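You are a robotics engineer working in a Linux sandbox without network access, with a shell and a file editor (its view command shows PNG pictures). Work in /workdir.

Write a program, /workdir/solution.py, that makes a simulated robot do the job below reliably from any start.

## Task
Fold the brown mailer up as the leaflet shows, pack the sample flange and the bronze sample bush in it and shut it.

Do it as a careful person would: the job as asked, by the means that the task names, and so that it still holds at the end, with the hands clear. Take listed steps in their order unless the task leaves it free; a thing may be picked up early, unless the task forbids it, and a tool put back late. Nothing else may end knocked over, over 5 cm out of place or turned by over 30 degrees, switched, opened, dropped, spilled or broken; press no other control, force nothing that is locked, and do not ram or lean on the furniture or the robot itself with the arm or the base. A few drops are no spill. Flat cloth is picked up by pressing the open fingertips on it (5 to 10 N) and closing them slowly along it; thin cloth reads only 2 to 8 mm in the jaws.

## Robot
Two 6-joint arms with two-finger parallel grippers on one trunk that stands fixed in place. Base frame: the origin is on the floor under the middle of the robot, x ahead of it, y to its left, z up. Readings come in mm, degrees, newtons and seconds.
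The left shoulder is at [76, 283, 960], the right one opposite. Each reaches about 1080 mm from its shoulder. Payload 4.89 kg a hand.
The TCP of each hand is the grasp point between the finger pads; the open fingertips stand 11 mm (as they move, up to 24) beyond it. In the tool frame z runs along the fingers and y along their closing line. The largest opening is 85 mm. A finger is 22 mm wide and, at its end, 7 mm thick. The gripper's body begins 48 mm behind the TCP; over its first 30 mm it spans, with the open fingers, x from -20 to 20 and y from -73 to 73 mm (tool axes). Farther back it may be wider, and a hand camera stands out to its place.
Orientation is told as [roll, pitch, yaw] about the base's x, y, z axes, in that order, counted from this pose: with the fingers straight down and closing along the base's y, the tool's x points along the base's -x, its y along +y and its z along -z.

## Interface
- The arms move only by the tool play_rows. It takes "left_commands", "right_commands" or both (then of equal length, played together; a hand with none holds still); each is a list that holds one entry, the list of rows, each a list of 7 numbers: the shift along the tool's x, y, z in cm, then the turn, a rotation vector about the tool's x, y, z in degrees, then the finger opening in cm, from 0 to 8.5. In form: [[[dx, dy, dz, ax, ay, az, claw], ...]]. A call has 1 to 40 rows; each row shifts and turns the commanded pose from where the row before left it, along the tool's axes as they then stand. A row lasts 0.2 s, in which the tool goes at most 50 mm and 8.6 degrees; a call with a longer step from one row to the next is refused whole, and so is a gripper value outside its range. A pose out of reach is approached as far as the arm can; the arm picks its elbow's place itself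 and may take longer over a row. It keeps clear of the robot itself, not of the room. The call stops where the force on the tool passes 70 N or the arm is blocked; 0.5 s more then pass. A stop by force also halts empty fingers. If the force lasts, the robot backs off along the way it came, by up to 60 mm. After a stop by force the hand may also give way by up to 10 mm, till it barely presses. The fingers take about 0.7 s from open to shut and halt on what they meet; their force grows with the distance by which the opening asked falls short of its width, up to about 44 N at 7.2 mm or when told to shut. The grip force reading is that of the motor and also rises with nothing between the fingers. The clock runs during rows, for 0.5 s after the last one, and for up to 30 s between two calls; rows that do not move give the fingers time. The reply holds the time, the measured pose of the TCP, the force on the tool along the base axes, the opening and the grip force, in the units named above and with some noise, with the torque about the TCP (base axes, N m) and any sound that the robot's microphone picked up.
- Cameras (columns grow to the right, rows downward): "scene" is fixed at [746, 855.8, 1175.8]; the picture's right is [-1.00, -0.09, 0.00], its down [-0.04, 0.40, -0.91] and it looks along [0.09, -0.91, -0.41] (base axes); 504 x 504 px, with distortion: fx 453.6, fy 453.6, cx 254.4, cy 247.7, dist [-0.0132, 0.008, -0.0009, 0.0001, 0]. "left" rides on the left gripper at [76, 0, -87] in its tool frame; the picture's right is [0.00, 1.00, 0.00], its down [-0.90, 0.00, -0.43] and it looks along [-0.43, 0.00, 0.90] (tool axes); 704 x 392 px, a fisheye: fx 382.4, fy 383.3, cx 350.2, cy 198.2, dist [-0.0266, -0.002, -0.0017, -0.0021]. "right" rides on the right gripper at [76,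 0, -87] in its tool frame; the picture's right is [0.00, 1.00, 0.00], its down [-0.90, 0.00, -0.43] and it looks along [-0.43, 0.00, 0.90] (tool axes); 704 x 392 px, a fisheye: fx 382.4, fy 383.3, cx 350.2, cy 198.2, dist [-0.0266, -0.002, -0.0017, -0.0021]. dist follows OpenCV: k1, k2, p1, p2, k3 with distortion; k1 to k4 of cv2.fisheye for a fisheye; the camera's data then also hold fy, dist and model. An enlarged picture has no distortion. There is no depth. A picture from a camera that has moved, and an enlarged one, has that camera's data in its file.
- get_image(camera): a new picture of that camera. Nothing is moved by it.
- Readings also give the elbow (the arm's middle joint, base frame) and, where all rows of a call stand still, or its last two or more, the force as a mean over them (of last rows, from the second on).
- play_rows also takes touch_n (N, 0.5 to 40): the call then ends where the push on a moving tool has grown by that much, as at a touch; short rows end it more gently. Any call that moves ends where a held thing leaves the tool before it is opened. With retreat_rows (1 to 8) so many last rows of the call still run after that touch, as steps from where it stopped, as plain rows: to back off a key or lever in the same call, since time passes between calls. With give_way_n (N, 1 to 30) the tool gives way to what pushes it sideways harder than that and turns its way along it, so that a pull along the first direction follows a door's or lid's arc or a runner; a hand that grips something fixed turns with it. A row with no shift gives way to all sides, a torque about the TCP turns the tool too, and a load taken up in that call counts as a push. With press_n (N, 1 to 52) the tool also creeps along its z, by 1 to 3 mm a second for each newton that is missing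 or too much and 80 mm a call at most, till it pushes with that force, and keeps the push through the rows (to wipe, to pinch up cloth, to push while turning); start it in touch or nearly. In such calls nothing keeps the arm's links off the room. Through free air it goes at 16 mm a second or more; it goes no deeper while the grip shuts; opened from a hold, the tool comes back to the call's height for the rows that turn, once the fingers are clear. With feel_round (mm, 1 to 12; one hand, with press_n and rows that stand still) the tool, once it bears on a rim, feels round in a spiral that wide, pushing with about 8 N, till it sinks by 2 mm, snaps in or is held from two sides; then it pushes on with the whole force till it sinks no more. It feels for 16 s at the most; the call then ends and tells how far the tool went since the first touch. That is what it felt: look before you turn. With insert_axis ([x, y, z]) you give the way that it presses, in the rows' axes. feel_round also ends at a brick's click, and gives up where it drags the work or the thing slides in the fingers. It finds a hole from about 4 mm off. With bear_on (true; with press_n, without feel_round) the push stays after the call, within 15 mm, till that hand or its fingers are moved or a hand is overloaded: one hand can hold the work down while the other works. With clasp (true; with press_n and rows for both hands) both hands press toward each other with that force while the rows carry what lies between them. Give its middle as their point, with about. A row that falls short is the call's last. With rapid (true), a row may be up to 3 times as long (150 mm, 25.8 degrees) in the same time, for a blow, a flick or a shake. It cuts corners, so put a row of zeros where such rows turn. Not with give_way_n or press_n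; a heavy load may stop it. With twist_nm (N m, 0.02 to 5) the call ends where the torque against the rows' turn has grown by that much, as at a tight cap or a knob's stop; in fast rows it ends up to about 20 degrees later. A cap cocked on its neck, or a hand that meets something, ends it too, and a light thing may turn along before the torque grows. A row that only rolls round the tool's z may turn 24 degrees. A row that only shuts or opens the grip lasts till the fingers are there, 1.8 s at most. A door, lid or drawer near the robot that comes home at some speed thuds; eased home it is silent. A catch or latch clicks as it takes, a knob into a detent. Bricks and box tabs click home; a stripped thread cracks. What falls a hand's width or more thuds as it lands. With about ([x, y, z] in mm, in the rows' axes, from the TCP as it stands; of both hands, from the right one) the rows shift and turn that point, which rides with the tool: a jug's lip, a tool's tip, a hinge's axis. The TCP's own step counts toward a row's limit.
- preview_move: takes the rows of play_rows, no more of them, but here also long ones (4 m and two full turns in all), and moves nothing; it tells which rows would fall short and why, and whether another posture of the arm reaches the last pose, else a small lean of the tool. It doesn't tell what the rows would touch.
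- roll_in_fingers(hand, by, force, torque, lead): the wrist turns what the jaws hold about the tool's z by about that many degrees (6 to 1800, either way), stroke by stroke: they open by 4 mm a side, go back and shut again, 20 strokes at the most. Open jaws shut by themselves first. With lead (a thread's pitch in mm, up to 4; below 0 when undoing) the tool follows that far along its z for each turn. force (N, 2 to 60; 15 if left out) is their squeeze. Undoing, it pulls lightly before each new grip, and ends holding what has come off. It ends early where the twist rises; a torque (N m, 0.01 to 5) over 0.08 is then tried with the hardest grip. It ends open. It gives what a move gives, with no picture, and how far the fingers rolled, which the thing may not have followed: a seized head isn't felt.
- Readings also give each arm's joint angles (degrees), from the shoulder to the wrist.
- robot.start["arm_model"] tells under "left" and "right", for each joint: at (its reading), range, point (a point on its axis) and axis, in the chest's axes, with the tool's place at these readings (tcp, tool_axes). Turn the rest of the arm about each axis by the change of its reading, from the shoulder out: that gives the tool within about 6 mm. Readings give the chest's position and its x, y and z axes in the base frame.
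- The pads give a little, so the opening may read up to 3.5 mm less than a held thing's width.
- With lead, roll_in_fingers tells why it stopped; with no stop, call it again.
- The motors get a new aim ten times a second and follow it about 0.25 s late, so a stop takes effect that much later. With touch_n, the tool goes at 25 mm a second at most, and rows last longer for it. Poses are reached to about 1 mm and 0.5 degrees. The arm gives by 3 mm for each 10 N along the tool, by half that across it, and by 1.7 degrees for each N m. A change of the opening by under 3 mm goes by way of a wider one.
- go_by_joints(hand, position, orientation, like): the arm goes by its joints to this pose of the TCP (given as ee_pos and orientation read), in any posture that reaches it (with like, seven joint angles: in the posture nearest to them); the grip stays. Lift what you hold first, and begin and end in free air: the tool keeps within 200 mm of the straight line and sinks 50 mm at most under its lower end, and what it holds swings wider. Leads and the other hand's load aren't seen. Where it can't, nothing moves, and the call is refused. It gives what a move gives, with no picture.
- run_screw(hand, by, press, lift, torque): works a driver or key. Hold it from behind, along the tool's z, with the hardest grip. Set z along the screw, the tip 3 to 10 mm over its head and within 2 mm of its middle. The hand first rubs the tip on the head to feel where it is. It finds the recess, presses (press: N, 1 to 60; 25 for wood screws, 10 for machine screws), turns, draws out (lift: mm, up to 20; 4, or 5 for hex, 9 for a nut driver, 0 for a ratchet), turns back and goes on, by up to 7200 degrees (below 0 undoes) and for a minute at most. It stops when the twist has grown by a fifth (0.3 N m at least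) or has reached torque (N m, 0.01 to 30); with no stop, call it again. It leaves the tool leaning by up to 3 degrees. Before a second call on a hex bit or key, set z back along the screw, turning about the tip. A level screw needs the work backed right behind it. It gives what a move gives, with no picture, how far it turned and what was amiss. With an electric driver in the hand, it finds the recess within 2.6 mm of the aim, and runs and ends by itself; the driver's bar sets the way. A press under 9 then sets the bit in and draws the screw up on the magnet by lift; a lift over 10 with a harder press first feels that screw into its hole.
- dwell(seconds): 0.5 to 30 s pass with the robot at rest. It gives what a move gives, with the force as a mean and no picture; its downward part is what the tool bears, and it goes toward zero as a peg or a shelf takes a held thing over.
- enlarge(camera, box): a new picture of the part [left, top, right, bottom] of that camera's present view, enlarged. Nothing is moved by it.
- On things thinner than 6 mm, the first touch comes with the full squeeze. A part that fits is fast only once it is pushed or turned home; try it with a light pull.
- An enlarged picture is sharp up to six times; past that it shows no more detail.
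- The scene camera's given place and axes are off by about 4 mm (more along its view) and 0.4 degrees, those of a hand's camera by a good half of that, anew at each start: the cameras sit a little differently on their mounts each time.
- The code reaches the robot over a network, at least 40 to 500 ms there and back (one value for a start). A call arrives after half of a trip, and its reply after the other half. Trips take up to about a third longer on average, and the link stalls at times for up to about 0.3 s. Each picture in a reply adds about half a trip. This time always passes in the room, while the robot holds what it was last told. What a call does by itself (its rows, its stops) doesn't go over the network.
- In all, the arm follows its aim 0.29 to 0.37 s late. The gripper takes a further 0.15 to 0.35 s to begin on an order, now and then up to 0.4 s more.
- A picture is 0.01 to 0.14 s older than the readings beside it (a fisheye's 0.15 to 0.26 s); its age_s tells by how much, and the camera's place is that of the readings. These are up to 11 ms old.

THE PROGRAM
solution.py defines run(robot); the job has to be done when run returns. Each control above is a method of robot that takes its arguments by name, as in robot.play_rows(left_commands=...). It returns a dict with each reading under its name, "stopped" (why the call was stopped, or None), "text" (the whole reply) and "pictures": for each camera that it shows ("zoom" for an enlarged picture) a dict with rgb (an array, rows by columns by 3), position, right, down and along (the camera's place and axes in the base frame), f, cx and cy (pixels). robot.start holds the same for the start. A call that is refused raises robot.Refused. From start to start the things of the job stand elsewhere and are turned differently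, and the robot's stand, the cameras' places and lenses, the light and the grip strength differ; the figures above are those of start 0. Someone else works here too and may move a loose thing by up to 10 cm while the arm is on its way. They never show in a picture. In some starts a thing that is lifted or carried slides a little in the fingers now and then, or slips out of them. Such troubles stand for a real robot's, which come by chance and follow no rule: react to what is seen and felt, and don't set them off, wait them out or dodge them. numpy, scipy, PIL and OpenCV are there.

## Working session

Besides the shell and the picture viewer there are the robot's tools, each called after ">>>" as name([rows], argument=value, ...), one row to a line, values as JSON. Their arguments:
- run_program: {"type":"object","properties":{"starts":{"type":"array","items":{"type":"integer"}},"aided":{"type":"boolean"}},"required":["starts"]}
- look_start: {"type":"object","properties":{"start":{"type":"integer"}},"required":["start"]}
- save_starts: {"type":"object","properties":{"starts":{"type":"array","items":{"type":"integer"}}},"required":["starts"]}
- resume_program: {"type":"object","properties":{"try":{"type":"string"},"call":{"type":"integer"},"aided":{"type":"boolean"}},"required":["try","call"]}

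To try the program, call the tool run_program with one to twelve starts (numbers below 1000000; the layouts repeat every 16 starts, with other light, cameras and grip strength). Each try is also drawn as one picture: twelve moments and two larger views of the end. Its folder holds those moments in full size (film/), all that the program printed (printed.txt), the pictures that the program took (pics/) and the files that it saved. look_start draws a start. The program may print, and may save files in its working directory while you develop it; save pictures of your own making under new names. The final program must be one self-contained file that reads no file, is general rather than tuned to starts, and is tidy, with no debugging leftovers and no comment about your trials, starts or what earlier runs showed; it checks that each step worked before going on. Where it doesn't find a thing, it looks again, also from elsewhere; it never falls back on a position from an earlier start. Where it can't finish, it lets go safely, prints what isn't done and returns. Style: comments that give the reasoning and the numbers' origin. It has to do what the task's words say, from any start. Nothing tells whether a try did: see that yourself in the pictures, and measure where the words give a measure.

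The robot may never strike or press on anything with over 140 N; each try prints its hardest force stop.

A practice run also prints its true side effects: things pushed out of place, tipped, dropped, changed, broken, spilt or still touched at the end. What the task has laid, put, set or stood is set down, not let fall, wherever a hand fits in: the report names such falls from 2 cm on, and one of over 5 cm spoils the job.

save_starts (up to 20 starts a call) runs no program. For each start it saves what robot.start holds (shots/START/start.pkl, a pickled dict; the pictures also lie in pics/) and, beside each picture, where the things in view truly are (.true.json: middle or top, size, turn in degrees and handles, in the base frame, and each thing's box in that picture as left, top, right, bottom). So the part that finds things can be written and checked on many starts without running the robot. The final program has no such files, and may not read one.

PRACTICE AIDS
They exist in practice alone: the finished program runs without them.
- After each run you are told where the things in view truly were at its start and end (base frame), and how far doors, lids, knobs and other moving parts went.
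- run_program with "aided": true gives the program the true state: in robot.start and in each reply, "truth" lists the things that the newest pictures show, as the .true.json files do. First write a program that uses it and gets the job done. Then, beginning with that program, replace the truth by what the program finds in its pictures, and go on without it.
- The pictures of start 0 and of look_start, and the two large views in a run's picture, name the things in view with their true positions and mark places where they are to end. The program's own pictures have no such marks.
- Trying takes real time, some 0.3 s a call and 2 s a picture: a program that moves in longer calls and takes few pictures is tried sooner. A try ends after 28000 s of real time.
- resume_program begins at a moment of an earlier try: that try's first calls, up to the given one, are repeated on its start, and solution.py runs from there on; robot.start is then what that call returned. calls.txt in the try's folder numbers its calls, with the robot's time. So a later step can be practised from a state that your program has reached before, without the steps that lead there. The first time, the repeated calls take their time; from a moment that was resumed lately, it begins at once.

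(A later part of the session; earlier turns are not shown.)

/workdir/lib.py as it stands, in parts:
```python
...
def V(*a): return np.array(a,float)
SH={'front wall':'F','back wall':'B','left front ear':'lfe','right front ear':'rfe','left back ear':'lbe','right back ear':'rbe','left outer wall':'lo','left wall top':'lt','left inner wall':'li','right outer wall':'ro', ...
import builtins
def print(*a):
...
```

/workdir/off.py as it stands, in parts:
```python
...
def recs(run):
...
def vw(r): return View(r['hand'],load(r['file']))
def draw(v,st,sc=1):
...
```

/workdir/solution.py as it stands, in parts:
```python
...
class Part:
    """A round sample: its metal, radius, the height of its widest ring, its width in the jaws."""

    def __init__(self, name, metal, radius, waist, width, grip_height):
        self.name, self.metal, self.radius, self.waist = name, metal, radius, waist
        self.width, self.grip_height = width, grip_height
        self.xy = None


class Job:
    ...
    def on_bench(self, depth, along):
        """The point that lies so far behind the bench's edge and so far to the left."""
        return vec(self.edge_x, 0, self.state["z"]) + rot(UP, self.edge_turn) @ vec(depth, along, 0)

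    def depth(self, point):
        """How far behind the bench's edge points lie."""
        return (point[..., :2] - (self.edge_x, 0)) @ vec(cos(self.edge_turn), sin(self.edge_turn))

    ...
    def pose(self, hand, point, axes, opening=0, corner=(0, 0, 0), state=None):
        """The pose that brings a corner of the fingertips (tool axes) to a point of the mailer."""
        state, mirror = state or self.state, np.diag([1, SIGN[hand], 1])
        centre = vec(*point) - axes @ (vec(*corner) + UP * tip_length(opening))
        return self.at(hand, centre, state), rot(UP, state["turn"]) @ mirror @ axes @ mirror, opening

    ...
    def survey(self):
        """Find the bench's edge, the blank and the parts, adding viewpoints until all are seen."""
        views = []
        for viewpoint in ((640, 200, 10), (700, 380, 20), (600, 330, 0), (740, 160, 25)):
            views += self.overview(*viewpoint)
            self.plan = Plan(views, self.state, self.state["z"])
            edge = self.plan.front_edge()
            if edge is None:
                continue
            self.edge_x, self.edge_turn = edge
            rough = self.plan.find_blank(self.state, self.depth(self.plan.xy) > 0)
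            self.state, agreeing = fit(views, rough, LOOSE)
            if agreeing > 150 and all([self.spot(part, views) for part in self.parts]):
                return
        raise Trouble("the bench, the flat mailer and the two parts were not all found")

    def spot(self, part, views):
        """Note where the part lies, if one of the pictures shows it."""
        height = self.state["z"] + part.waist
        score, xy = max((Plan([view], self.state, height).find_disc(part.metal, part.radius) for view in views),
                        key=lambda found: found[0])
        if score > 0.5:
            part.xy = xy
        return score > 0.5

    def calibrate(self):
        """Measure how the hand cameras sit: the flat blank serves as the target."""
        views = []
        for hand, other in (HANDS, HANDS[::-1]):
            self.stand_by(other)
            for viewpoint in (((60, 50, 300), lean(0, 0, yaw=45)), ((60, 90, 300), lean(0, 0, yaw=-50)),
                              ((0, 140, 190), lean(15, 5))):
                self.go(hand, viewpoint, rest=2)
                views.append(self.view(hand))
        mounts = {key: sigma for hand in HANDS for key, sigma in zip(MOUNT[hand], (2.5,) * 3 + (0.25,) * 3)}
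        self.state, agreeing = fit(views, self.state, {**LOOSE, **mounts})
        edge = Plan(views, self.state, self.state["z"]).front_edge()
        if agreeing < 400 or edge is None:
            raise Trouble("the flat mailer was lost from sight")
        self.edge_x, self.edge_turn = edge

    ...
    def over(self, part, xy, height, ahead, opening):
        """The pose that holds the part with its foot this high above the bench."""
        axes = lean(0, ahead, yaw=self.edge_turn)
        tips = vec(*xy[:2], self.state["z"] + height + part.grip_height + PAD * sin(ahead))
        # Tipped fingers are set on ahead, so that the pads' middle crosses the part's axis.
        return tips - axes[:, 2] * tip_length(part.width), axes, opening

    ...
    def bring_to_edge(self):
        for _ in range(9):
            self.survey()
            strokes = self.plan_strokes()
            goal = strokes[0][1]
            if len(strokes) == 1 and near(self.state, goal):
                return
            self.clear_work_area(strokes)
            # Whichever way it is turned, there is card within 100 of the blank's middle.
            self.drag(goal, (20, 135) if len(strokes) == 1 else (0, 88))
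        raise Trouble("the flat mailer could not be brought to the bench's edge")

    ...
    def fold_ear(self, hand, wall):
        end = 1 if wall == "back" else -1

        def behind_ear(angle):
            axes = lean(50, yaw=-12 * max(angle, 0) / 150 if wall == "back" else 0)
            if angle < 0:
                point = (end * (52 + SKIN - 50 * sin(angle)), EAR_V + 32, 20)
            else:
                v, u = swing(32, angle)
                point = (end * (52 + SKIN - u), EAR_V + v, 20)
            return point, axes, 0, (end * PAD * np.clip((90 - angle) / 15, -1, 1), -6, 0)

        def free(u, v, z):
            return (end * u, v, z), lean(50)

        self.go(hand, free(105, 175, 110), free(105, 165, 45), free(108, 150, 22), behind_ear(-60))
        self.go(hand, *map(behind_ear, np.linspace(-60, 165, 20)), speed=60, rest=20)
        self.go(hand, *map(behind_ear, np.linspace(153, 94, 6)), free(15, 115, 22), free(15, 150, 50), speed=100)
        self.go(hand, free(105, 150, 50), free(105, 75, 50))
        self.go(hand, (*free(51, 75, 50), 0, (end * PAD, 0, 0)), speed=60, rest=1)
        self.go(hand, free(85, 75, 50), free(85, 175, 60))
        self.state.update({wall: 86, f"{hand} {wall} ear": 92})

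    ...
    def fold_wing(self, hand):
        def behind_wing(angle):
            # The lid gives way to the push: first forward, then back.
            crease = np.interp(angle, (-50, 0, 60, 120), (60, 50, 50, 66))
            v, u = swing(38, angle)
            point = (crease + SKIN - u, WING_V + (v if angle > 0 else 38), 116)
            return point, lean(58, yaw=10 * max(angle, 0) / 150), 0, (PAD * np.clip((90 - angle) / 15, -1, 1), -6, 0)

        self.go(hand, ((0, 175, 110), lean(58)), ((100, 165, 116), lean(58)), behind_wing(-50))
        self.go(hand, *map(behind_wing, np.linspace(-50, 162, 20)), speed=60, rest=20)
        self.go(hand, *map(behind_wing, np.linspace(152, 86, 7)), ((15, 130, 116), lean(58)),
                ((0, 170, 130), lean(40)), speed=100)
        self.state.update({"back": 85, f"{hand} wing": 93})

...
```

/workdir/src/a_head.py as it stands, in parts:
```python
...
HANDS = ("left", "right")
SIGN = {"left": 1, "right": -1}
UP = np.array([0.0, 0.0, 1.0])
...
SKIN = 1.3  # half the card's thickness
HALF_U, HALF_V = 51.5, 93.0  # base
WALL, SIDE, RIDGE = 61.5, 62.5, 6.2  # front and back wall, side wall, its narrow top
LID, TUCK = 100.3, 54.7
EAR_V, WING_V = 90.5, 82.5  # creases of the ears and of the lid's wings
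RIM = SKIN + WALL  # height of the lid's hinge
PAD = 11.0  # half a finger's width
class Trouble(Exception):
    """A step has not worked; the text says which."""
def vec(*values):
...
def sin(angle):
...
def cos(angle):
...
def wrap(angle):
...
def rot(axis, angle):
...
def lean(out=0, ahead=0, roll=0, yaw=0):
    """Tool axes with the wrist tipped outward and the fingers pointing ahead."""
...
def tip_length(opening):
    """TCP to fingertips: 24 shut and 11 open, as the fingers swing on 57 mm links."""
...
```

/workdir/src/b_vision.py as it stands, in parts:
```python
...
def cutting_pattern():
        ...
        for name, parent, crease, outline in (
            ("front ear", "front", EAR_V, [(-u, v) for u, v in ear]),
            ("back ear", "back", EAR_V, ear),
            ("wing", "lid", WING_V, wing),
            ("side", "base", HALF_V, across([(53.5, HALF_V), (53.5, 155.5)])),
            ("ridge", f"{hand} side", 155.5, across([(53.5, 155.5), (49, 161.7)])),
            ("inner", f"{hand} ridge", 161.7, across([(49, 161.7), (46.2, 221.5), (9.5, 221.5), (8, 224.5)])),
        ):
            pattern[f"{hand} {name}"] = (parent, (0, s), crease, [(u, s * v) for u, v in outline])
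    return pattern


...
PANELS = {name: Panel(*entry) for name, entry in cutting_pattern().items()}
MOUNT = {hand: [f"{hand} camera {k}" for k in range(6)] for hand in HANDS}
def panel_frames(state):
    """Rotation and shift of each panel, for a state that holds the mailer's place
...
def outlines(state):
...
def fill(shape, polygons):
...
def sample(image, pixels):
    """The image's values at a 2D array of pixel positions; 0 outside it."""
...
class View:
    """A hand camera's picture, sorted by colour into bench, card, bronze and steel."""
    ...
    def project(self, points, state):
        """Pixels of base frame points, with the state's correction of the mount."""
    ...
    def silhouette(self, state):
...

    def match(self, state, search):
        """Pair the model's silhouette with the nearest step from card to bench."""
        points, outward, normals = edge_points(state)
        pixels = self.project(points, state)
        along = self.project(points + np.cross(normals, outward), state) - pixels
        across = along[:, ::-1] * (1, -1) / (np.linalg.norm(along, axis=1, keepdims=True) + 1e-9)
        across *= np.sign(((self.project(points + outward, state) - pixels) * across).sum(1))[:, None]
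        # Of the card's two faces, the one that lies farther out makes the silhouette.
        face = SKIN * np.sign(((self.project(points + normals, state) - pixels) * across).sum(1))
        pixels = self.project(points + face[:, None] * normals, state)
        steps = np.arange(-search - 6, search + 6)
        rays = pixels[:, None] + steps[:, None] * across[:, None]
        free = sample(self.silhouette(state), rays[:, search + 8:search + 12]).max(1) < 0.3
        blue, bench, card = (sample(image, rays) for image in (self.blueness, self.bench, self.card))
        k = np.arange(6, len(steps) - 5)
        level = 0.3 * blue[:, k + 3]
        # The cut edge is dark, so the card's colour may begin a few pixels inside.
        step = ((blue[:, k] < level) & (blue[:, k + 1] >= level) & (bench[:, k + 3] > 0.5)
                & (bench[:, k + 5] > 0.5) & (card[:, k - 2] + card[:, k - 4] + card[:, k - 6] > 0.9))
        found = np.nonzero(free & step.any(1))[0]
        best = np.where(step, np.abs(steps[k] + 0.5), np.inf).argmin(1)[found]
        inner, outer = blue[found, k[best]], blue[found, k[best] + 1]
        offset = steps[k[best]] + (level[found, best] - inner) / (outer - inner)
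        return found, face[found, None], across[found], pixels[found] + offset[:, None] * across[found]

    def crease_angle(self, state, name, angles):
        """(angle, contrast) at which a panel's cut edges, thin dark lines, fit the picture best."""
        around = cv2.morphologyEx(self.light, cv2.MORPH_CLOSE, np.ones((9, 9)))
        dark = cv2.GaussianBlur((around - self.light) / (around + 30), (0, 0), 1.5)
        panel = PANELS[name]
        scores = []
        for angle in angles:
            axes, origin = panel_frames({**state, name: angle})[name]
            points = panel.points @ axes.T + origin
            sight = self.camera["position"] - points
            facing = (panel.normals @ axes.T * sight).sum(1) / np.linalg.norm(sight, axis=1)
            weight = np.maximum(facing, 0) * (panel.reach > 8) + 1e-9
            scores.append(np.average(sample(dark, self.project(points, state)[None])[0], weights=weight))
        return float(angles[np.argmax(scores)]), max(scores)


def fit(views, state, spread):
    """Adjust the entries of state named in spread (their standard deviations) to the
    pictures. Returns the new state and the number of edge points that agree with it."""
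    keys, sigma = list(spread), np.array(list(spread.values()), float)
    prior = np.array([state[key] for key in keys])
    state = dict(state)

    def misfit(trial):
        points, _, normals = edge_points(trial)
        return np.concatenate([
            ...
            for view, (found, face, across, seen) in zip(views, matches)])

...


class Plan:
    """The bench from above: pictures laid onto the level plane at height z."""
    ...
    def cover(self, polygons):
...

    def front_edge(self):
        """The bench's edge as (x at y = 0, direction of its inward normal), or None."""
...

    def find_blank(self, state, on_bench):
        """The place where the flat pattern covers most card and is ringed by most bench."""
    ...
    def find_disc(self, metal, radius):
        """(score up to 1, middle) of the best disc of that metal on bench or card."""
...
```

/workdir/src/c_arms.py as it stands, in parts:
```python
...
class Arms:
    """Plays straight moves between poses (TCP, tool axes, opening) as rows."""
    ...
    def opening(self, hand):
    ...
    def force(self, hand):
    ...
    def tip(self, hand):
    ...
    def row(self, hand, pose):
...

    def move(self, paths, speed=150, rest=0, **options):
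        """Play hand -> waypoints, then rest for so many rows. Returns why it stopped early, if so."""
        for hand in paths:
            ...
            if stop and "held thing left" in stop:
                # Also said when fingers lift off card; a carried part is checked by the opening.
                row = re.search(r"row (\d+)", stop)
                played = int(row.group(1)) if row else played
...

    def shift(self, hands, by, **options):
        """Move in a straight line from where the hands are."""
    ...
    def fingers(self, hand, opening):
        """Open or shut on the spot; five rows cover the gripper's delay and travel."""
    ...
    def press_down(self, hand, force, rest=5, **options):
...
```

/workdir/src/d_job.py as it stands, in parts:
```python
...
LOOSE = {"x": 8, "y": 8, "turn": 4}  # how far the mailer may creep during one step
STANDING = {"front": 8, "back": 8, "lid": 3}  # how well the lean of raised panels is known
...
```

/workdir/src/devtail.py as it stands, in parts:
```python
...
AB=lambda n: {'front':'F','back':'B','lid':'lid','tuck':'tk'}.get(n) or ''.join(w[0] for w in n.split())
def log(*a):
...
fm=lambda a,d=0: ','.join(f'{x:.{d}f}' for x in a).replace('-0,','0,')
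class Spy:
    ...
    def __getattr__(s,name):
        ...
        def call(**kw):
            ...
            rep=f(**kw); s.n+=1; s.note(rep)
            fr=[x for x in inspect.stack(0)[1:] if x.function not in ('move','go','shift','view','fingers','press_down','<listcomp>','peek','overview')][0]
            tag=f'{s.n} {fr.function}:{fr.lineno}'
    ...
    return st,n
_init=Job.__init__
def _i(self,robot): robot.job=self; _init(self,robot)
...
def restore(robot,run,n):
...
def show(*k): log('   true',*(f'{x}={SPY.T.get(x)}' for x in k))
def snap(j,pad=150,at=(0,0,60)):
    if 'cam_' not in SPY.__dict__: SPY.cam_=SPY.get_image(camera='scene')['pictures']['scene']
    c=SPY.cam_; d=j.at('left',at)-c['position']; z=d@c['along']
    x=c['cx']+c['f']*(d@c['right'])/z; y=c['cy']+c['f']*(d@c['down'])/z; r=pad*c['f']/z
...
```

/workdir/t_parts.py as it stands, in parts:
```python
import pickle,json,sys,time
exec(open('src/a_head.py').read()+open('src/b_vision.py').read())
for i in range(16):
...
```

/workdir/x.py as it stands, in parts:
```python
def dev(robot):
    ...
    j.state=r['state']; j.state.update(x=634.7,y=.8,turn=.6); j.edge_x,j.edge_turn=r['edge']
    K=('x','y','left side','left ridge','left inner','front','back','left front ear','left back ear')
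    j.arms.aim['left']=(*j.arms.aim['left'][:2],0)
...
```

View /workdir/v/a.png

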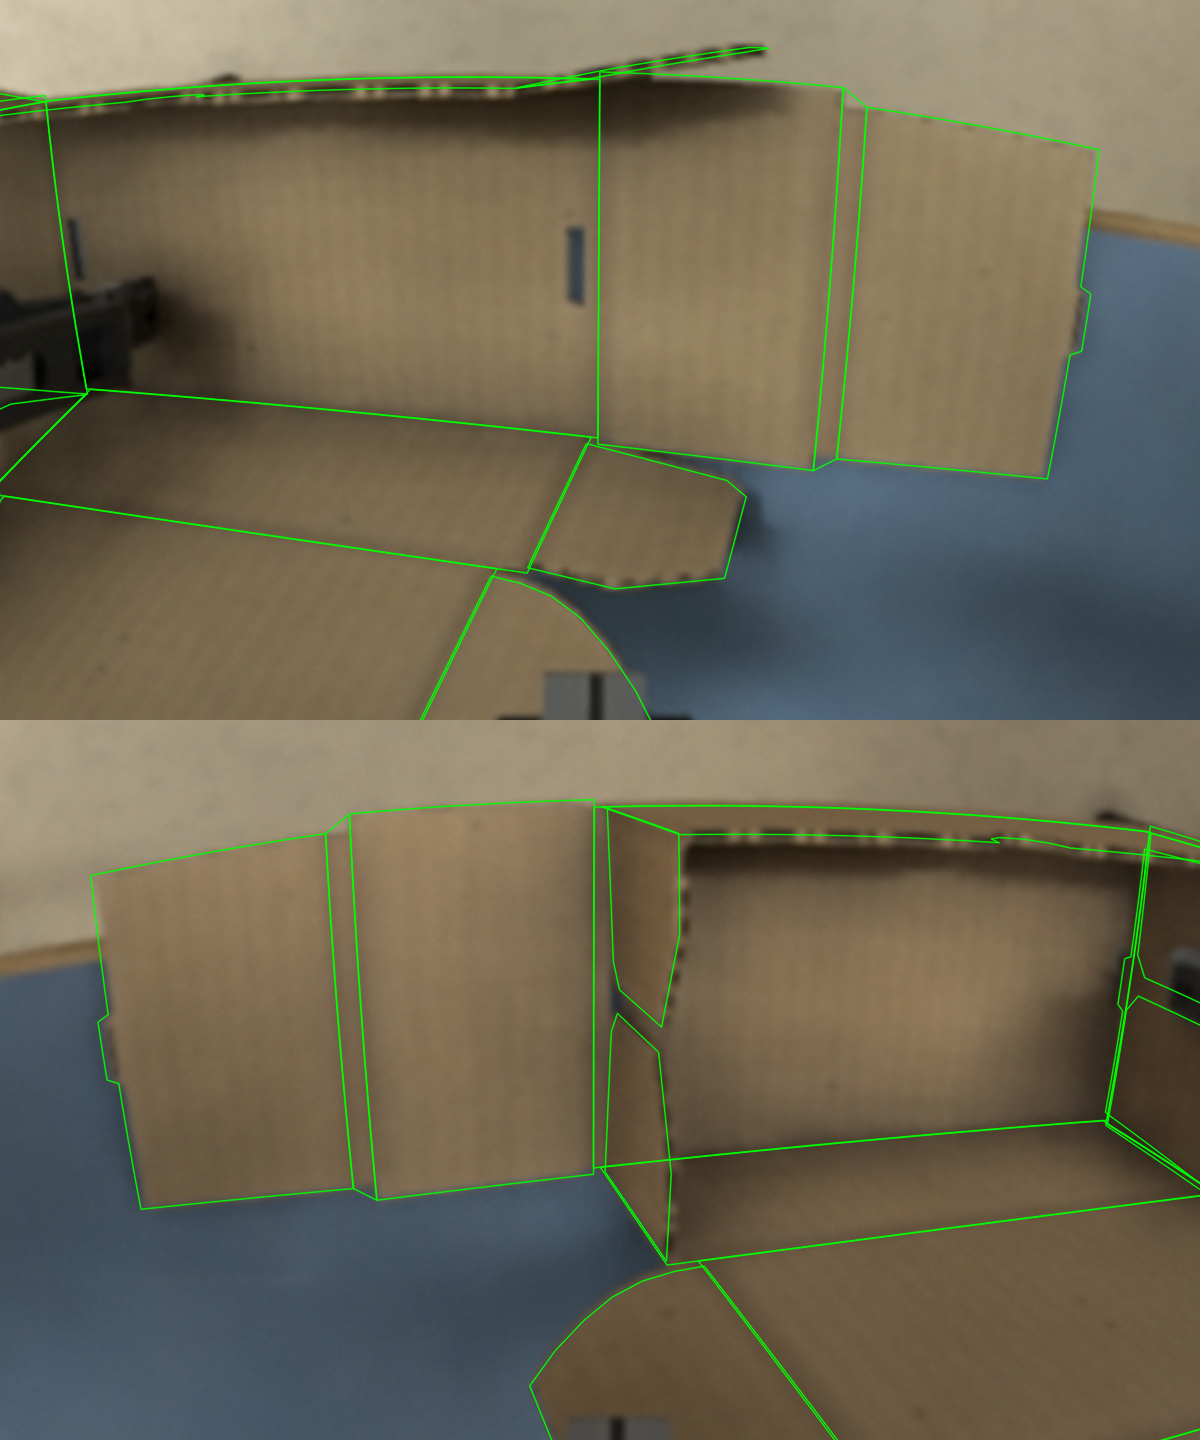

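```bash
cd /workdir && python3 - <<'E'
s=open('src/b_vision.py').read()
a=s.index("    def crease_angle("); b=s.index("def fit(views")
s=s[:a]+'''    def crease_angle(self, state, name, angles):
        """(angle, contrast) at which a panel's cut edges fit the picture best.

        This works against card as well: the flutes show in a cut as dashes about 7 mm apart."""
        panel, scores = PANELS[name], []
        along = np.cross(panel.normals, UP)[:, None] * np.arange(-5, 6)[:, None]
        for angle in angles:
            axes, origin = panel_frames({**state, name: angle})[name]
            light = sample(self.light, self.project((panel.points[:, None] + along) @ axes.T + origin, state))
            rise, fall = light[:, 3:8] - light[:, :5], light[:, 3:8] - light[:, 6:]
            dashes = np.sqrt(np.maximum(rise * fall, 0)).mean(1) / (light.mean(1) + 30)
            sight = self.camera["position"] - origin
            weight = np.maximum(panel.normals @ axes.T @ sight, 0) * (panel.reach > 8) + 1e-9
            scores.append(np.average(np.minimum(dashes, 0.1), weights=weight))
        return float(angles[np.argmax(scores)]), max(scores)


'''+s[b:]
open('src/b_vision.py','w').write(s)
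E
cat > t.py <<'E'
from off import *
for r in recs('024'):
    if r['n']<60 or r['n']>140: continue
    v=vw(r); st,n=fit([v],r['state'],{**LOOSE,**STANDING}); h=r['hand']; o=[]
    for k,A in (('front',np.arange(0,115)),(h+' front ear',np.arange(-30,130,2)),(h+' back ear',np.arange(-30,130,2)),(h+' wing',np.arange(-30,130,2)),('tuck',np.arange(-20,120,1))):
        a,c=v.crease_angle(st,k,A); a2,c2=v.crease_angle(st,k,A[abs(A-a)>20]); o.append(f"{k[-9:]} {a:.0f}/{r['truth'][k]:.0f} ({c:.3f} {c2:.3f})")
        if k=='front': st[k]=a
    print(r['n'],*o)
E
python3 t.py
```

```text
63 front 59/-1 (0.006 0.006) front ear 46/0 (0.020 0.013)  back ear -8/-10 (0.066 0.008) left wing 22/0 (0.040 0.033) tuck 4/1 (0.014 0.009)
69 front 85/86 (0.045 0.005) front ear -12/-13 (0.068 0.015)  back ear -8/-10 (0.060 0.011) left wing 24/0 (0.040 0.031) tuck 4/1 (0.015 0.010)
75 front 86/86 (0.037 0.006) front ear 4/-13 (0.018 0.013)  back ear -8/-10 (0.064 0.010) left wing -6/0 (0.036 0.031) tuck 3/1 (0.020 0.006)
79 front 86/86 (0.043 0.005) front ear -14/-13 (0.065 0.014)  back ear -8/-10 (0.063 0.011) left wing -12/0 (0.038 0.037) tuck 6/1 (0.009 0.007)
93 front 85/86 (0.041 0.006) front ear 94/93 (0.078 0.011)  back ear 92/89 (0.062 0.008) left wing 16/5 (0.044 0.041) tuck 3/1 (0.015 0.012)
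115 front 86/86 (0.035 0.005) front ear -12/-13 (0.071 0.015)  back ear -10/-10 (0.026 0.008) ight wing 2/-1 (0.044 0.034) tuck 0/1 (0.014 0.007)
129 front 89/89 (0.037 0.006) front ear 94/92 (0.078 0.007)  back ear 94/92 (0.040 0.006) ight wing 0/1 (0.050 0.029) tuck 1/1 (0.034 0.010)
```

```bash
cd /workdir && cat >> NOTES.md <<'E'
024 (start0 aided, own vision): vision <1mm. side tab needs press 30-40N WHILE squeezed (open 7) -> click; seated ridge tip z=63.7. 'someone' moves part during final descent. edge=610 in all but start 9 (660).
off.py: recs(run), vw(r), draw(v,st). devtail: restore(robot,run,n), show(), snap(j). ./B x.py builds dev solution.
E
python3 - <<'E'
s=open('src/b_vision.py').read()
s=s.replace('''    def match(self, state, search):''','''    def overlap(self, state, backed):
        """Card less bench pixels under the model; card counts where the bench backs it,
        because the floor has much the same colour."""
        covered = self.silhouette(state) > 0
        return int((self.card & backed)[covered].sum()) - int(self.bench[covered].sum())

    def belies(self, state):
        """Whether bench shows where the model has card, beyond its slots and cuts."""
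        covered = cv2.erode(self.silhouette(state), np.ones((5, 5))) > 0
        return self.bench[covered].sum() >= 0.02 * covered.sum()

    def match(self, state, search):''')
open('src/b_vision.py','w').write(s)
E
cat > src/d_job.py <<'E'
# ---------------------------------------------------------------- the job

BENCH_HEIGHT = 740.0  # nominal, good enough for finding things; a fingertip then measures it
LOOSE = {"x": 8, "y": 8, "turn": 4}  # how far the mailer may creep during one step
STANDING = {"back": 8, "lid": 2}  # how well the lean of the raised back wall and lid is known

# How far behind the bench's edge the base's middle lies for each stage.
WALLS_DEPTH = 48  # the front wall overhangs, and the base can still be pinned down
SIDES_DEPTH = 20  # 26 of each side flap overhang too, room for a finger
LID_DEPTH = 85  # the box stands wholly on the bench


class Part:
    """A round sample: its metal, radius, the height of its widest ring, its width
    in the jaws and the height of the fingertips when they take it."""

    def __init__(self, name, metal, radius, waist, width, grip_height):
        self.name, self.metal, self.radius, self.waist = name, metal, radius, waist
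        self.width, self.grip_height = width, grip_height
        self.xy = None


def swing(radius, angle, stand_off=SKIN):
    """(outward, up) from a crease to a point that stands off the back of its folded flap."""
    return vec(radius * cos(angle) + stand_off * sin(angle), radius * sin(angle) - stand_off * cos(angle))


def between(start, end, share):
    return {**start, "x": start["x"] + share * (end["x"] - start["x"]),
            "y": start["y"] + share * (end["y"] - start["y"]),
            "turn": start["turn"] + share * wrap(end["turn"] - start["turn"])}


def near(state, goal):
    """Only the overhang matters much; 2 degrees change it by 8 at a flap's end."""
    return (abs(state["x"] - goal["x"]) < 4.5 and abs(state["y"] - goal["y"]) < 20
            and abs(wrap(state["turn"] - goal["turn"])) < 2)


class Job:
    def __init__(self, robot):
        self.robot, self.arms = robot, Arms(robot)
        self.state = dict.fromkeys([*PANELS, *MOUNT["left"], *MOUNT["right"], "x", "y", "turn"], 0.0)
        self.state["z"] = BENCH_HEIGHT
        self.edge_x = self.edge_turn = self.plan = self.carrier = None
        # The flange is taken by its hub, just above its plate.
        self.parts = [Part("flange", "steel", 27, 4, 27, 10.5), Part("bush", "bronze", 19, 8.5, 38, 6)]

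    # ---- places and poses

    def on_bench(self, depth, along):
        """The point that lies so far behind the bench's edge and so far to the left."""
        return vec(self.edge_x, 0, self.state["z"]) + rot(UP, self.edge_turn) @ vec(depth, along, 0)

    def patch(self, depth, half_width):
        """The outline of a patch of bench that begins at its edge."""
        corners = [(0, -half_width), (depth, -half_width), (depth, half_width), (0, half_width), (0, -half_width)]
        return np.array([self.on_bench(*point) for a, b in zip(corners, corners[1:]) for point in np.linspace(a, b, 25)])

    def depth(self, point):
        """How far behind the bench's edge points lie."""
        return (point[..., :2] - (self.edge_x, 0)) @ vec(cos(self.edge_turn), sin(self.edge_turn))

    def placed(self, depth, along=0):
        """The mailer's state if it lay there, square to the edge."""
        x, y, _ = self.on_bench(depth, along)
        return {**self.state, "x": x, "y": y, "turn": self.edge_turn}

    def at(self, point, state=None):
        """From mailer coordinates to the base frame."""
        state = state or self.state
        return vec(state["x"], state["y"], state["z"]) + rot(UP, state["turn"]) @ vec(*point)

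    def local(self, xy):
        """From the base frame to (u, v)."""
        return (xy - (self.state["x"], self.state["y"])) @ rot(UP, self.state["turn"])[:2, :2]

    def pose(self, hand, point, axes, opening=0, corner=(0, 0, 0)):
        """The pose that brings a corner of the fingertips (tool axes) to a point of the mailer."""
        mirror = np.diag([1, SIGN[hand], 1])
        centre = vec(*point) - axes @ (vec(*corner) + UP * tip_length(opening))
        return self.at(mirror @ centre), rot(UP, self.state["turn"]) @ mirror @ axes @ mirror, opening

    def go(self, hand, *waypoints, **options):
        return self.arms.move({hand: [self.pose(hand, *waypoint) for waypoint in waypoints]}, **options)

    def stand_by(self, hand):
        self.go(hand, ((-20, 240, 190), lean(15, 8)))

    def tip_height(self, hand):
        return self.arms.tip(hand)[2] - self.state["z"]

    # ---- looking

    def view(self, hand):
        return View(hand, self.robot.get_image(camera=hand)["pictures"][hand])

    def view_from(self, hand, *viewpoint):
        self.go(hand, viewpoint, rest=2)  # a picture is up to 0.26 s older than its camera's place
        return self.view(hand)

    def overviews(self):
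        """Pairs of pictures from 37 cm above the bench, each pair from other places."""
        for reach, side, ahead in ((640, 200, 10), (700, 380, 20), (600, 330, 0), (740, 160, 25)):
            self.arms.move({hand: [(vec(reach, SIGN[hand] * side, self.state["z"] + 370), lean(0, ahead), 0)]
                            for hand in HANDS}, speed=200, rest=2)
            yield [self.view(hand) for hand in HANDS]

    def survey(self):
        """Find the bench's edge, the blank and the parts, adding viewpoints until all are seen."""
        views = []
        for pair in self.overviews():
            views += pair
            self.plan = Plan(views, self.state, self.state["z"])
            edge = self.plan.front_edge()
            if edge is None:
                continue
            self.edge_x, self.edge_turn = edge
            rough = self.plan.find_blank(self.state, self.depth(self.plan.xy) > 0)
            self.state, agreeing = fit(views, rough, LOOSE)
            if agreeing > 150 and all([self.spot(part, views) for part in self.parts]):
                return
        raise Trouble("the bench, the flat mailer and the two parts were not all found")

    def spot(self, part, views):
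        """Note where the part lies, if one of the pictures shows it."""
        height = self.state["z"] + part.waist
        score, xy = max((Plan([view], self.state, height).find_disc(part.metal, part.radius) for view in views),
                        key=lambda found: found[0])
        if score > 0.5:
            part.xy = xy
        return score > 0.5

    def calibrate(self):
        """Feel the bench's height, then measure how the hand cameras sit on their mounts:
        the flat blank is the target, seen with each hand turned both ways."""
        self.stand_by("right")
        self.go("left", ((30, 60, 20), lean()), rest=1)
        if not self.go("left", ((30, 60, -6), lean()), speed=8, touch_n=2):
            raise Trouble("the bench was not felt under the mailer")
        self.state["z"] += self.tip_height("left") - 2 * SKIN
        views = []
        for hand in HANDS:
            views += [self.view_from(hand, *viewpoint) for viewpoint in (
                ((60, 50, 300), lean(yaw=45)), ((60, 90, 300), lean(yaw=-50)), ((0, 140, 190), lean(15, 5)))]
            self.stand_by(hand)
        mounts = {key: sigma for hand in HANDS for key, sigma in zip(MOUNT[hand], (2.5,) * 3 + (0.25,) * 3)}
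        self.state, agreeing = fit(views, self.state, {**LOOSE, **mounts})
        edge = Plan(views, self.state, self.state["z"]).front_edge()
        if agreeing < 400 or edge is None:
            raise Trouble("the flat mailer was lost from sight")
        self.edge_x, self.edge_turn = edge

    def likeliest(self, view, states):
        backed = fill(view.light.shape, [view.project(self.patch(420, 500), self.state)]) > 0
        return max(states, key=lambda state: view.overlap(state, backed))

    def peek(self, hand):
        """Look at the half folded mailer from this hand's side and bring its state up to date."""
        for viewpoint in (((0, 140, 190), lean(15, 5)), ((10, 190, 300), lean(12, 5))):
            view = self.view_from(hand, *viewpoint)
            state, agreeing = fit([view], self.state, {**LOOSE, **STANDING})
            if agreeing < 40 or view.belies(state):  # it has been moved: search 10 cm round
                shifts = range(-100, 101, 20)
                state = self.likeliest(view, (
                    {**self.state, "x": self.state["x"] + dx, "y": self.state["y"] + dy, "turn": self.state["turn"] + turn}
                    for dx in shifts for dy in shifts for turn in range(-30, 31, 10)))
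                state, agreeing = fit([view], state, {**LOOSE, **STANDING})
            if agreeing >= 40 and not view.belies(state):
                self.state = state
                return view
        raise Trouble("the mailer does not look as it should at this stage")

    def measure(self, view, name, low, high):
        """The fold of a panel's crease by its cut edges, or 0 if they aren't seen in that range."""
        angle, contrast = view.crease_angle(self.state, name, np.arange(low, high))
        if contrast < 0.012:  # plain card gives up to 0.01, a cut edge several times as much
            return 0
        self.state[name] = angle
        return angle

    # ---- the parts

    def over(self, part, xy, height, ahead, opening):
        """The pose that holds the part with its foot this high above the bench."""
        axes = lean(0, ahead, yaw=self.edge_turn)
        tips = vec(*xy[:2], self.state["z"] + height + part.grip_height + PAD * sin(ahead))
        return tips - axes[:, 2] * tip_length(part.width), axes, opening

    def in_box(self, part):
        return self.state["left side"] > 0 and (np.abs(self.local(part.xy)) < (HALF_U, HALF_V)).all()

    def holds(self, hand):
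        return self.arms.opening(hand) > 12  # the parts are 17 high, however they lie

    def pick(self, part):
        """Take hold of the part, wherever it lies by now. Returns the hand and its lean."""
        for _ in range(8):
            hand = "left" if part.xy[1] > self.state["y"] else "right"
            # A vertical hand reaches 926 from the arm's base axis; the wrist is 266 behind the tips.
            short = np.linalg.norm(part.xy - (60, 420 * SIGN[hand])) - 880
            ahead = np.degrees(np.arcsin(np.clip(short / 266, sin(8), sin(35))))
            self.arms.move({hand: [self.over(part, part.xy, 90, ahead, 85)]}, rest=2)
            expected = part.xy
            if not self.spot(part, [self.view(hand)]):
                if not any(self.spot(part, pair) for pair in self.overviews()):
                    raise Trouble(f"the {part.name} is nowhere to be seen")
                continue
            if np.linalg.norm(part.xy - expected) > 15:
                continue
            self.arms.move({hand: [self.over(part, part.xy, height, ahead, 68) for height in (70, 22)]}, speed=100, rest=1)
            # Slowly for the last stretch: the part may have been moved under a fingertip.
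            if not self.arms.move({hand: [self.over(part, part.xy, 0, ahead, 68)]}, speed=25, touch_n=5):
                self.arms.fingers(hand, 0)
                if self.holds(hand):
                    part.width, self.carrier = self.arms.opening(hand), hand
                    return hand, ahead
                self.arms.fingers(hand, 68)
            self.arms.shift([hand], UP * 90)
        raise Trouble(f"the {part.name} could not be gripped")

    def move_part(self, part, route):
        """Carry the part along route(hand), a list of (place, height), and set it down at its
        end. Returns False if it was lost on the way; part.xy then tells where, roughly."""
        hand, ahead = self.pick(part)
        *stations, (place, floor) = route(hand)
        for xy, height in (*stations, (place, floor + 8)):
            self.arms.move({hand: [self.over(part, xy, height, ahead, 0)]}, speed=100, laden=True)
            part.xy = self.arms.tip(hand)[:2]
            if not self.holds(hand):
                break
        else:
            self.arms.move({hand: [self.over(part, place, floor - 5, ahead, 0)]}, speed=12, laden=True, touch_n=3)
        arrived, self.carrier = self.holds(hand), None
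        if arrived:
            self.arms.fingers(hand, part.width + 8)
        self.arms.shift([hand], UP * (110 - self.tip_height(hand)))
        return arrived

    def clear_work_area(self, strokes):
        """Set aside a part that the blank would sweep or the hands would meet. True if none is in the way."""
        swept = [line for start, end in strokes for k in np.linspace(0, 1, 12) for line in outlines(between(start, end, k))]
        # The flaps reach 225 to each side, and the hand that goes under the lid works 290 deep.
        clearance = self.plan.distance_to(self.plan.cover([*swept, self.patch(330, 250)]))
        for part in self.parts:
            distance = np.linalg.norm(self.plan.xy - part.xy, axis=2)
            if clearance.flat[distance.argmin()] > part.radius + 20:
                continue
            room = self.plan.distance_to((self.plan.bench < 0.5) & (distance > part.radius + 25))
            good = (clearance > part.radius + 45) & (room > 65) & (np.abs(self.depth(self.plan.xy) - 160) < 60)
            if not good.any():
                raise Trouble(f"there is no room to set the {part.name} aside")
            place = self.plan.xy[good][distance[good].argmin()]
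            self.move_part(part, lambda hand: [(part.xy, 12), (place, 12), (place, 0)])
            return False
        return True

    def pack(self, part, place):
        """Bring the part low to the box's side, lift it just over the wall and set it down inside."""

        def route(hand):
            beside = self.at((-5, SIGN[hand] * 190, 0))
            approach = [(part.xy, 12), (beside, 12), (beside, 76)]
            if abs(self.local(part.xy)[1]) < 190:
                approach = [(part.xy, 76)]
            return [*approach, (place, 76), (place, 2 * SKIN)]

        for _ in range(5):
            self.move_part(part, route)
            hand = min(HANDS, key=lambda name: np.linalg.norm(self.arms.tip(name)[:2] - part.xy))
            if abs(self.local(part.xy)[1]) < 150:
                seen = self.spot(part, [self.view_from(hand, (5, 20, 120), lean(), 85)])
                self.go(hand, ((-10, 190, 130), lean(0, 8)))
                if seen and self.in_box(part):
                    self.stand_by(hand)
                    return
        raise Trouble(f"the {part.name} is not in the box")

    def pack_parts(self):
        """Side by side, 31 from the middle: the fingers then clear both the wall and the other part."""
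        side = np.sign(self.local(self.parts[0].xy)[1])
        for part in self.parts:
            self.pack(part, self.at((-2, 31 * side, 0)))
            side = -np.sign(self.local(part.xy)[1])

    # ---- bringing the blank to the edge

    def plan_strokes(self):
        """(start, end) of drags that each turn the blank by 45 degrees at most, so the hands stay apart."""
        askew = wrap(self.state["turn"] - self.edge_turn)
        count = int(abs(askew) / 45) + 1
        # While it is being turned it stays 110 behind the edge, where it cannot tip off.
        stations = [{**self.placed(110), "turn": self.edge_turn + askew * k / count} for k in range(count - 1, 0, -1)]
        stations = [self.state, *stations, self.placed(WALLS_DEPTH)]
        return list(zip(stations, stations[1:]))

    def drag(self, goal, behind, aside):
        """Slide the blank under two fingertips, which end so far behind and beside its middle."""

        def poses(hand, shares, height):
            contact = rot(UP, self.edge_turn - goal["turn"]) @ vec(behind, SIGN[hand] * aside, height)
            axes = lean(15 * SIGN[hand], 8, yaw=self.edge_turn)
            return [(self.at(contact, between(self.state, goal, k)) - axes[:, 2] * tip_length(0), axes, 0) for k in shares]

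        self.arms.move({hand: poses(hand, [0], 70) + poses(hand, [0], 9) for hand in HANDS})
        # Still rows build up the push; the card then follows about 85 % of the fingers' way.
        shares = [0] * 7 + list(np.linspace(0, 1 / 0.85, 9))
        self.arms.move({hand: poses(hand, shares, 9) for hand in HANDS}, speed=45, rest=1, press_n=7)
        self.arms.shift(HANDS, UP * 70)

    def bring_to_edge(self):
        for _ in range(16):
            self.survey()
            strokes = self.plan_strokes()
            if not self.clear_work_area(strokes):
                continue
            goal = strokes[0][1]
            if len(strokes) > 1:
                self.drag(goal, 0, 88)  # however it is turned, there is card within 100 of its middle
            elif near(self.state, goal):
                return
            else:
                self.drag(goal, 20, 135)
        raise Trouble("the flat mailer could not be brought to the bench's edge")

    def pin(self, depth, u, ahead):
        """Have the mailer at this depth, with the open right hand on its base and right flap."""
        for _ in range(5):
            self.peek("left")
            if not near(self.state, self.placed(depth)):
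                self.drag(self.placed(depth), 12, 185)  # on the flaps, clear of the raised wings
                continue
            self.go("right", *[(point, lean(0, ahead), 85) for point in
                               ((-5, 170, 95), (-5, 105, 90), (0, 105, 30), (u, 105, 7))])
            self.arms.press_down("right", 32, bear_on=True)
            self.peek("left")
            if abs(self.depth(self.at((0, 0, 0))) - depth) < 8:
                return
            self.unpin()
        raise Trouble("the mailer could not be pinned down at the bench's edge")

    def unpin(self):
        self.arms.shift(["right"], UP * 40)
        self.go("right", ((-10, 105, 90), lean(0, 10), 85), ((-15, 190, 110), lean(15, 8)))

    # ---- front and back wall
    # A crease springs back to about 0.6 * (its fold - 12 degrees), and takes a few seconds
    # to set. So each flap is folded to some 150 degrees and held there, to end upright.

    def raise_back_wall(self):
        """The lid lies flat on the bench, so see-saw it up: push the overhanging front down,
        slip the other hand's lower finger under the tuck, pin the base, and swing it all over."""

        def under_lid(angle):
            # The finger's width and thickness decide which of its corners bears.
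            u, z = swing(188, angle, SKIN + PAD * sin(angle) + 12 * max(0, cos(angle)) + 6 * max(0, -cos(angle)))
            return (HALF_U + u, 56, SKIN + z), *spatula

        def behind_wall(angle, radius, out, ahead, v=40):
            u, z = swing(radius, angle)
            return (HALF_U + u, v, SKIN + z), lean(out, ahead), 85, (PAD, 48.5, 0)

        presser, spatula = (lean(0, 62), 85, (PAD, 0, 0)), (lean(62), 85, (0, 42.5, 0))
        self.arms.move({"left": [self.pose("left", point, *presser) for point in ((-92, 30, 50), (-92, 30, 10))],
                        "right": [self.pose("right", point, *spatula) for point in ((236, 150, 70), (236, 105, 30))]})
        self.go("left", ((-90, 30, -13), *presser), speed=25)
        self.go("right", ((236, 100, 16), *spatula), ((236, 56, 16), *spatula), speed=80)
        pin = 18 - self.depth(self.at((0, 0, 0)))  # any nearer to the edge, and the base tips
        self.go("left", *[(point, *presser) for point in ((-90, 30, 15), (pin, 30, 14), (pin, 30, 5))], speed=50)
        self.arms.press_down("left", 30, bear_on=True)
        self.go("right", *map(under_lid, np.linspace(10, 130, 16)))
        # Past 135 the ears meet the side flaps and the lid's crease would yield: push the wall itself.
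        self.go("right", behind_wall(130, 150, 50, -10, 50), behind_wall(130, 100, 40, -15),
                behind_wall(130, 48, 30, -15), speed=100)
        self.go("right", *[behind_wall(angle, 48, 30, -15) for angle in (139, 148, 157, 165)], speed=25, rest=25)
        resisted = np.linalg.norm(self.arms.force("right")) > 4  # the crease alone takes 3 N here
        self.go("right", behind_wall(130, 48, 35, -15), behind_wall(105, 48, 50, -20), behind_wall(85, 48, 60, -20),
                behind_wall(65, 55, 60, -20, 60), behind_wall(60, 70, 60, -20, 170), speed=100)
        self.go("right", ((0, 220, 130), lean(20, 6), 85))
        self.arms.shift(["left"], UP * 50)
        self.go("left", ((-60, 120, 120), lean(10, 30)))
        return resisted

    def raise_front_wall(self):
        """Lift the overhanging wall from below with the shut fingers and push it over."""

        def under_wall(angle, gap=0):
            # At first the wall's edge rides on the fingers' side, later their tips bear on its face.
            radius, up_the_pad = (WALL, 15) if angle < 35 else (46.5, 0)
            u, z = swing(radius, angle, SKIN + gap)
            return (-HALF_U - u, 30, SKIN + z), lean(0, np.clip(177 - angle, 35, 55)), 0, (-PAD, 0, -up_the_pad)

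        self.go("left", ((-140, 30, 30), lean(0, 55)), ((-135, 30, -20), lean(0, 55)), under_wall(0, 5))
        self.go("left", *map(under_wall, np.linspace(0, 162, 24)), speed=50, rest=25)
        self.go("left", *map(under_wall, np.linspace(162, 75, 8)), ((-100, 60, 70), lean(0, 50)))

    def raise_walls(self):
        for _ in range(3):
            self.bring_to_edge()
            self.calibrate()
            if self.raise_back_wall():
                break
        else:
            raise Trouble("the back wall did not come up")
        # Meeting the side flaps leaves the ears bent back a little.
        self.state.update({"back": 86, "left back ear": -12, "right back ear": -12})
        self.pin(WALLS_DEPTH, 19, 8)  # between the lid and where the front wall will come down
        for _ in range(3):
            self.raise_front_wall()
            self.state.update({"front": 86, "left front ear": -12, "right front ear": -12})
            if self.measure(self.peek("left"), "front", 40, 110) >= 82:
                self.unpin()
                return
        raise Trouble("the front wall does not stay up")

    # ---- ears and sides

    def fold_ear(self, hand, wall):
        """Sweep the ear round its crease with the shut fingers, low down so that its wall yields little."""
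        end = 1 if wall == "back" else -1

        def behind_ear(angle):
            v, u = swing(32, angle) if angle > 0 else (32, 50 * sin(angle) - SKIN)
            axes = lean(50, yaw=-max(angle, 0) / 12.5 if wall == "back" else 0)
            # The bearing corner changes sides as the ear passes the fingers' own direction.
            return (end * (52 - u), EAR_V + v, 20), axes, 0, (end * PAD * np.clip((90 - angle) / 15, -1, 1), -6, 0)

        def free(u, v, z):
            return (end * u, v, z), lean(50)

        self.go(hand, free(30, 175, 110), free(105, 165, 45), free(108, 150, 22), behind_ear(-60))
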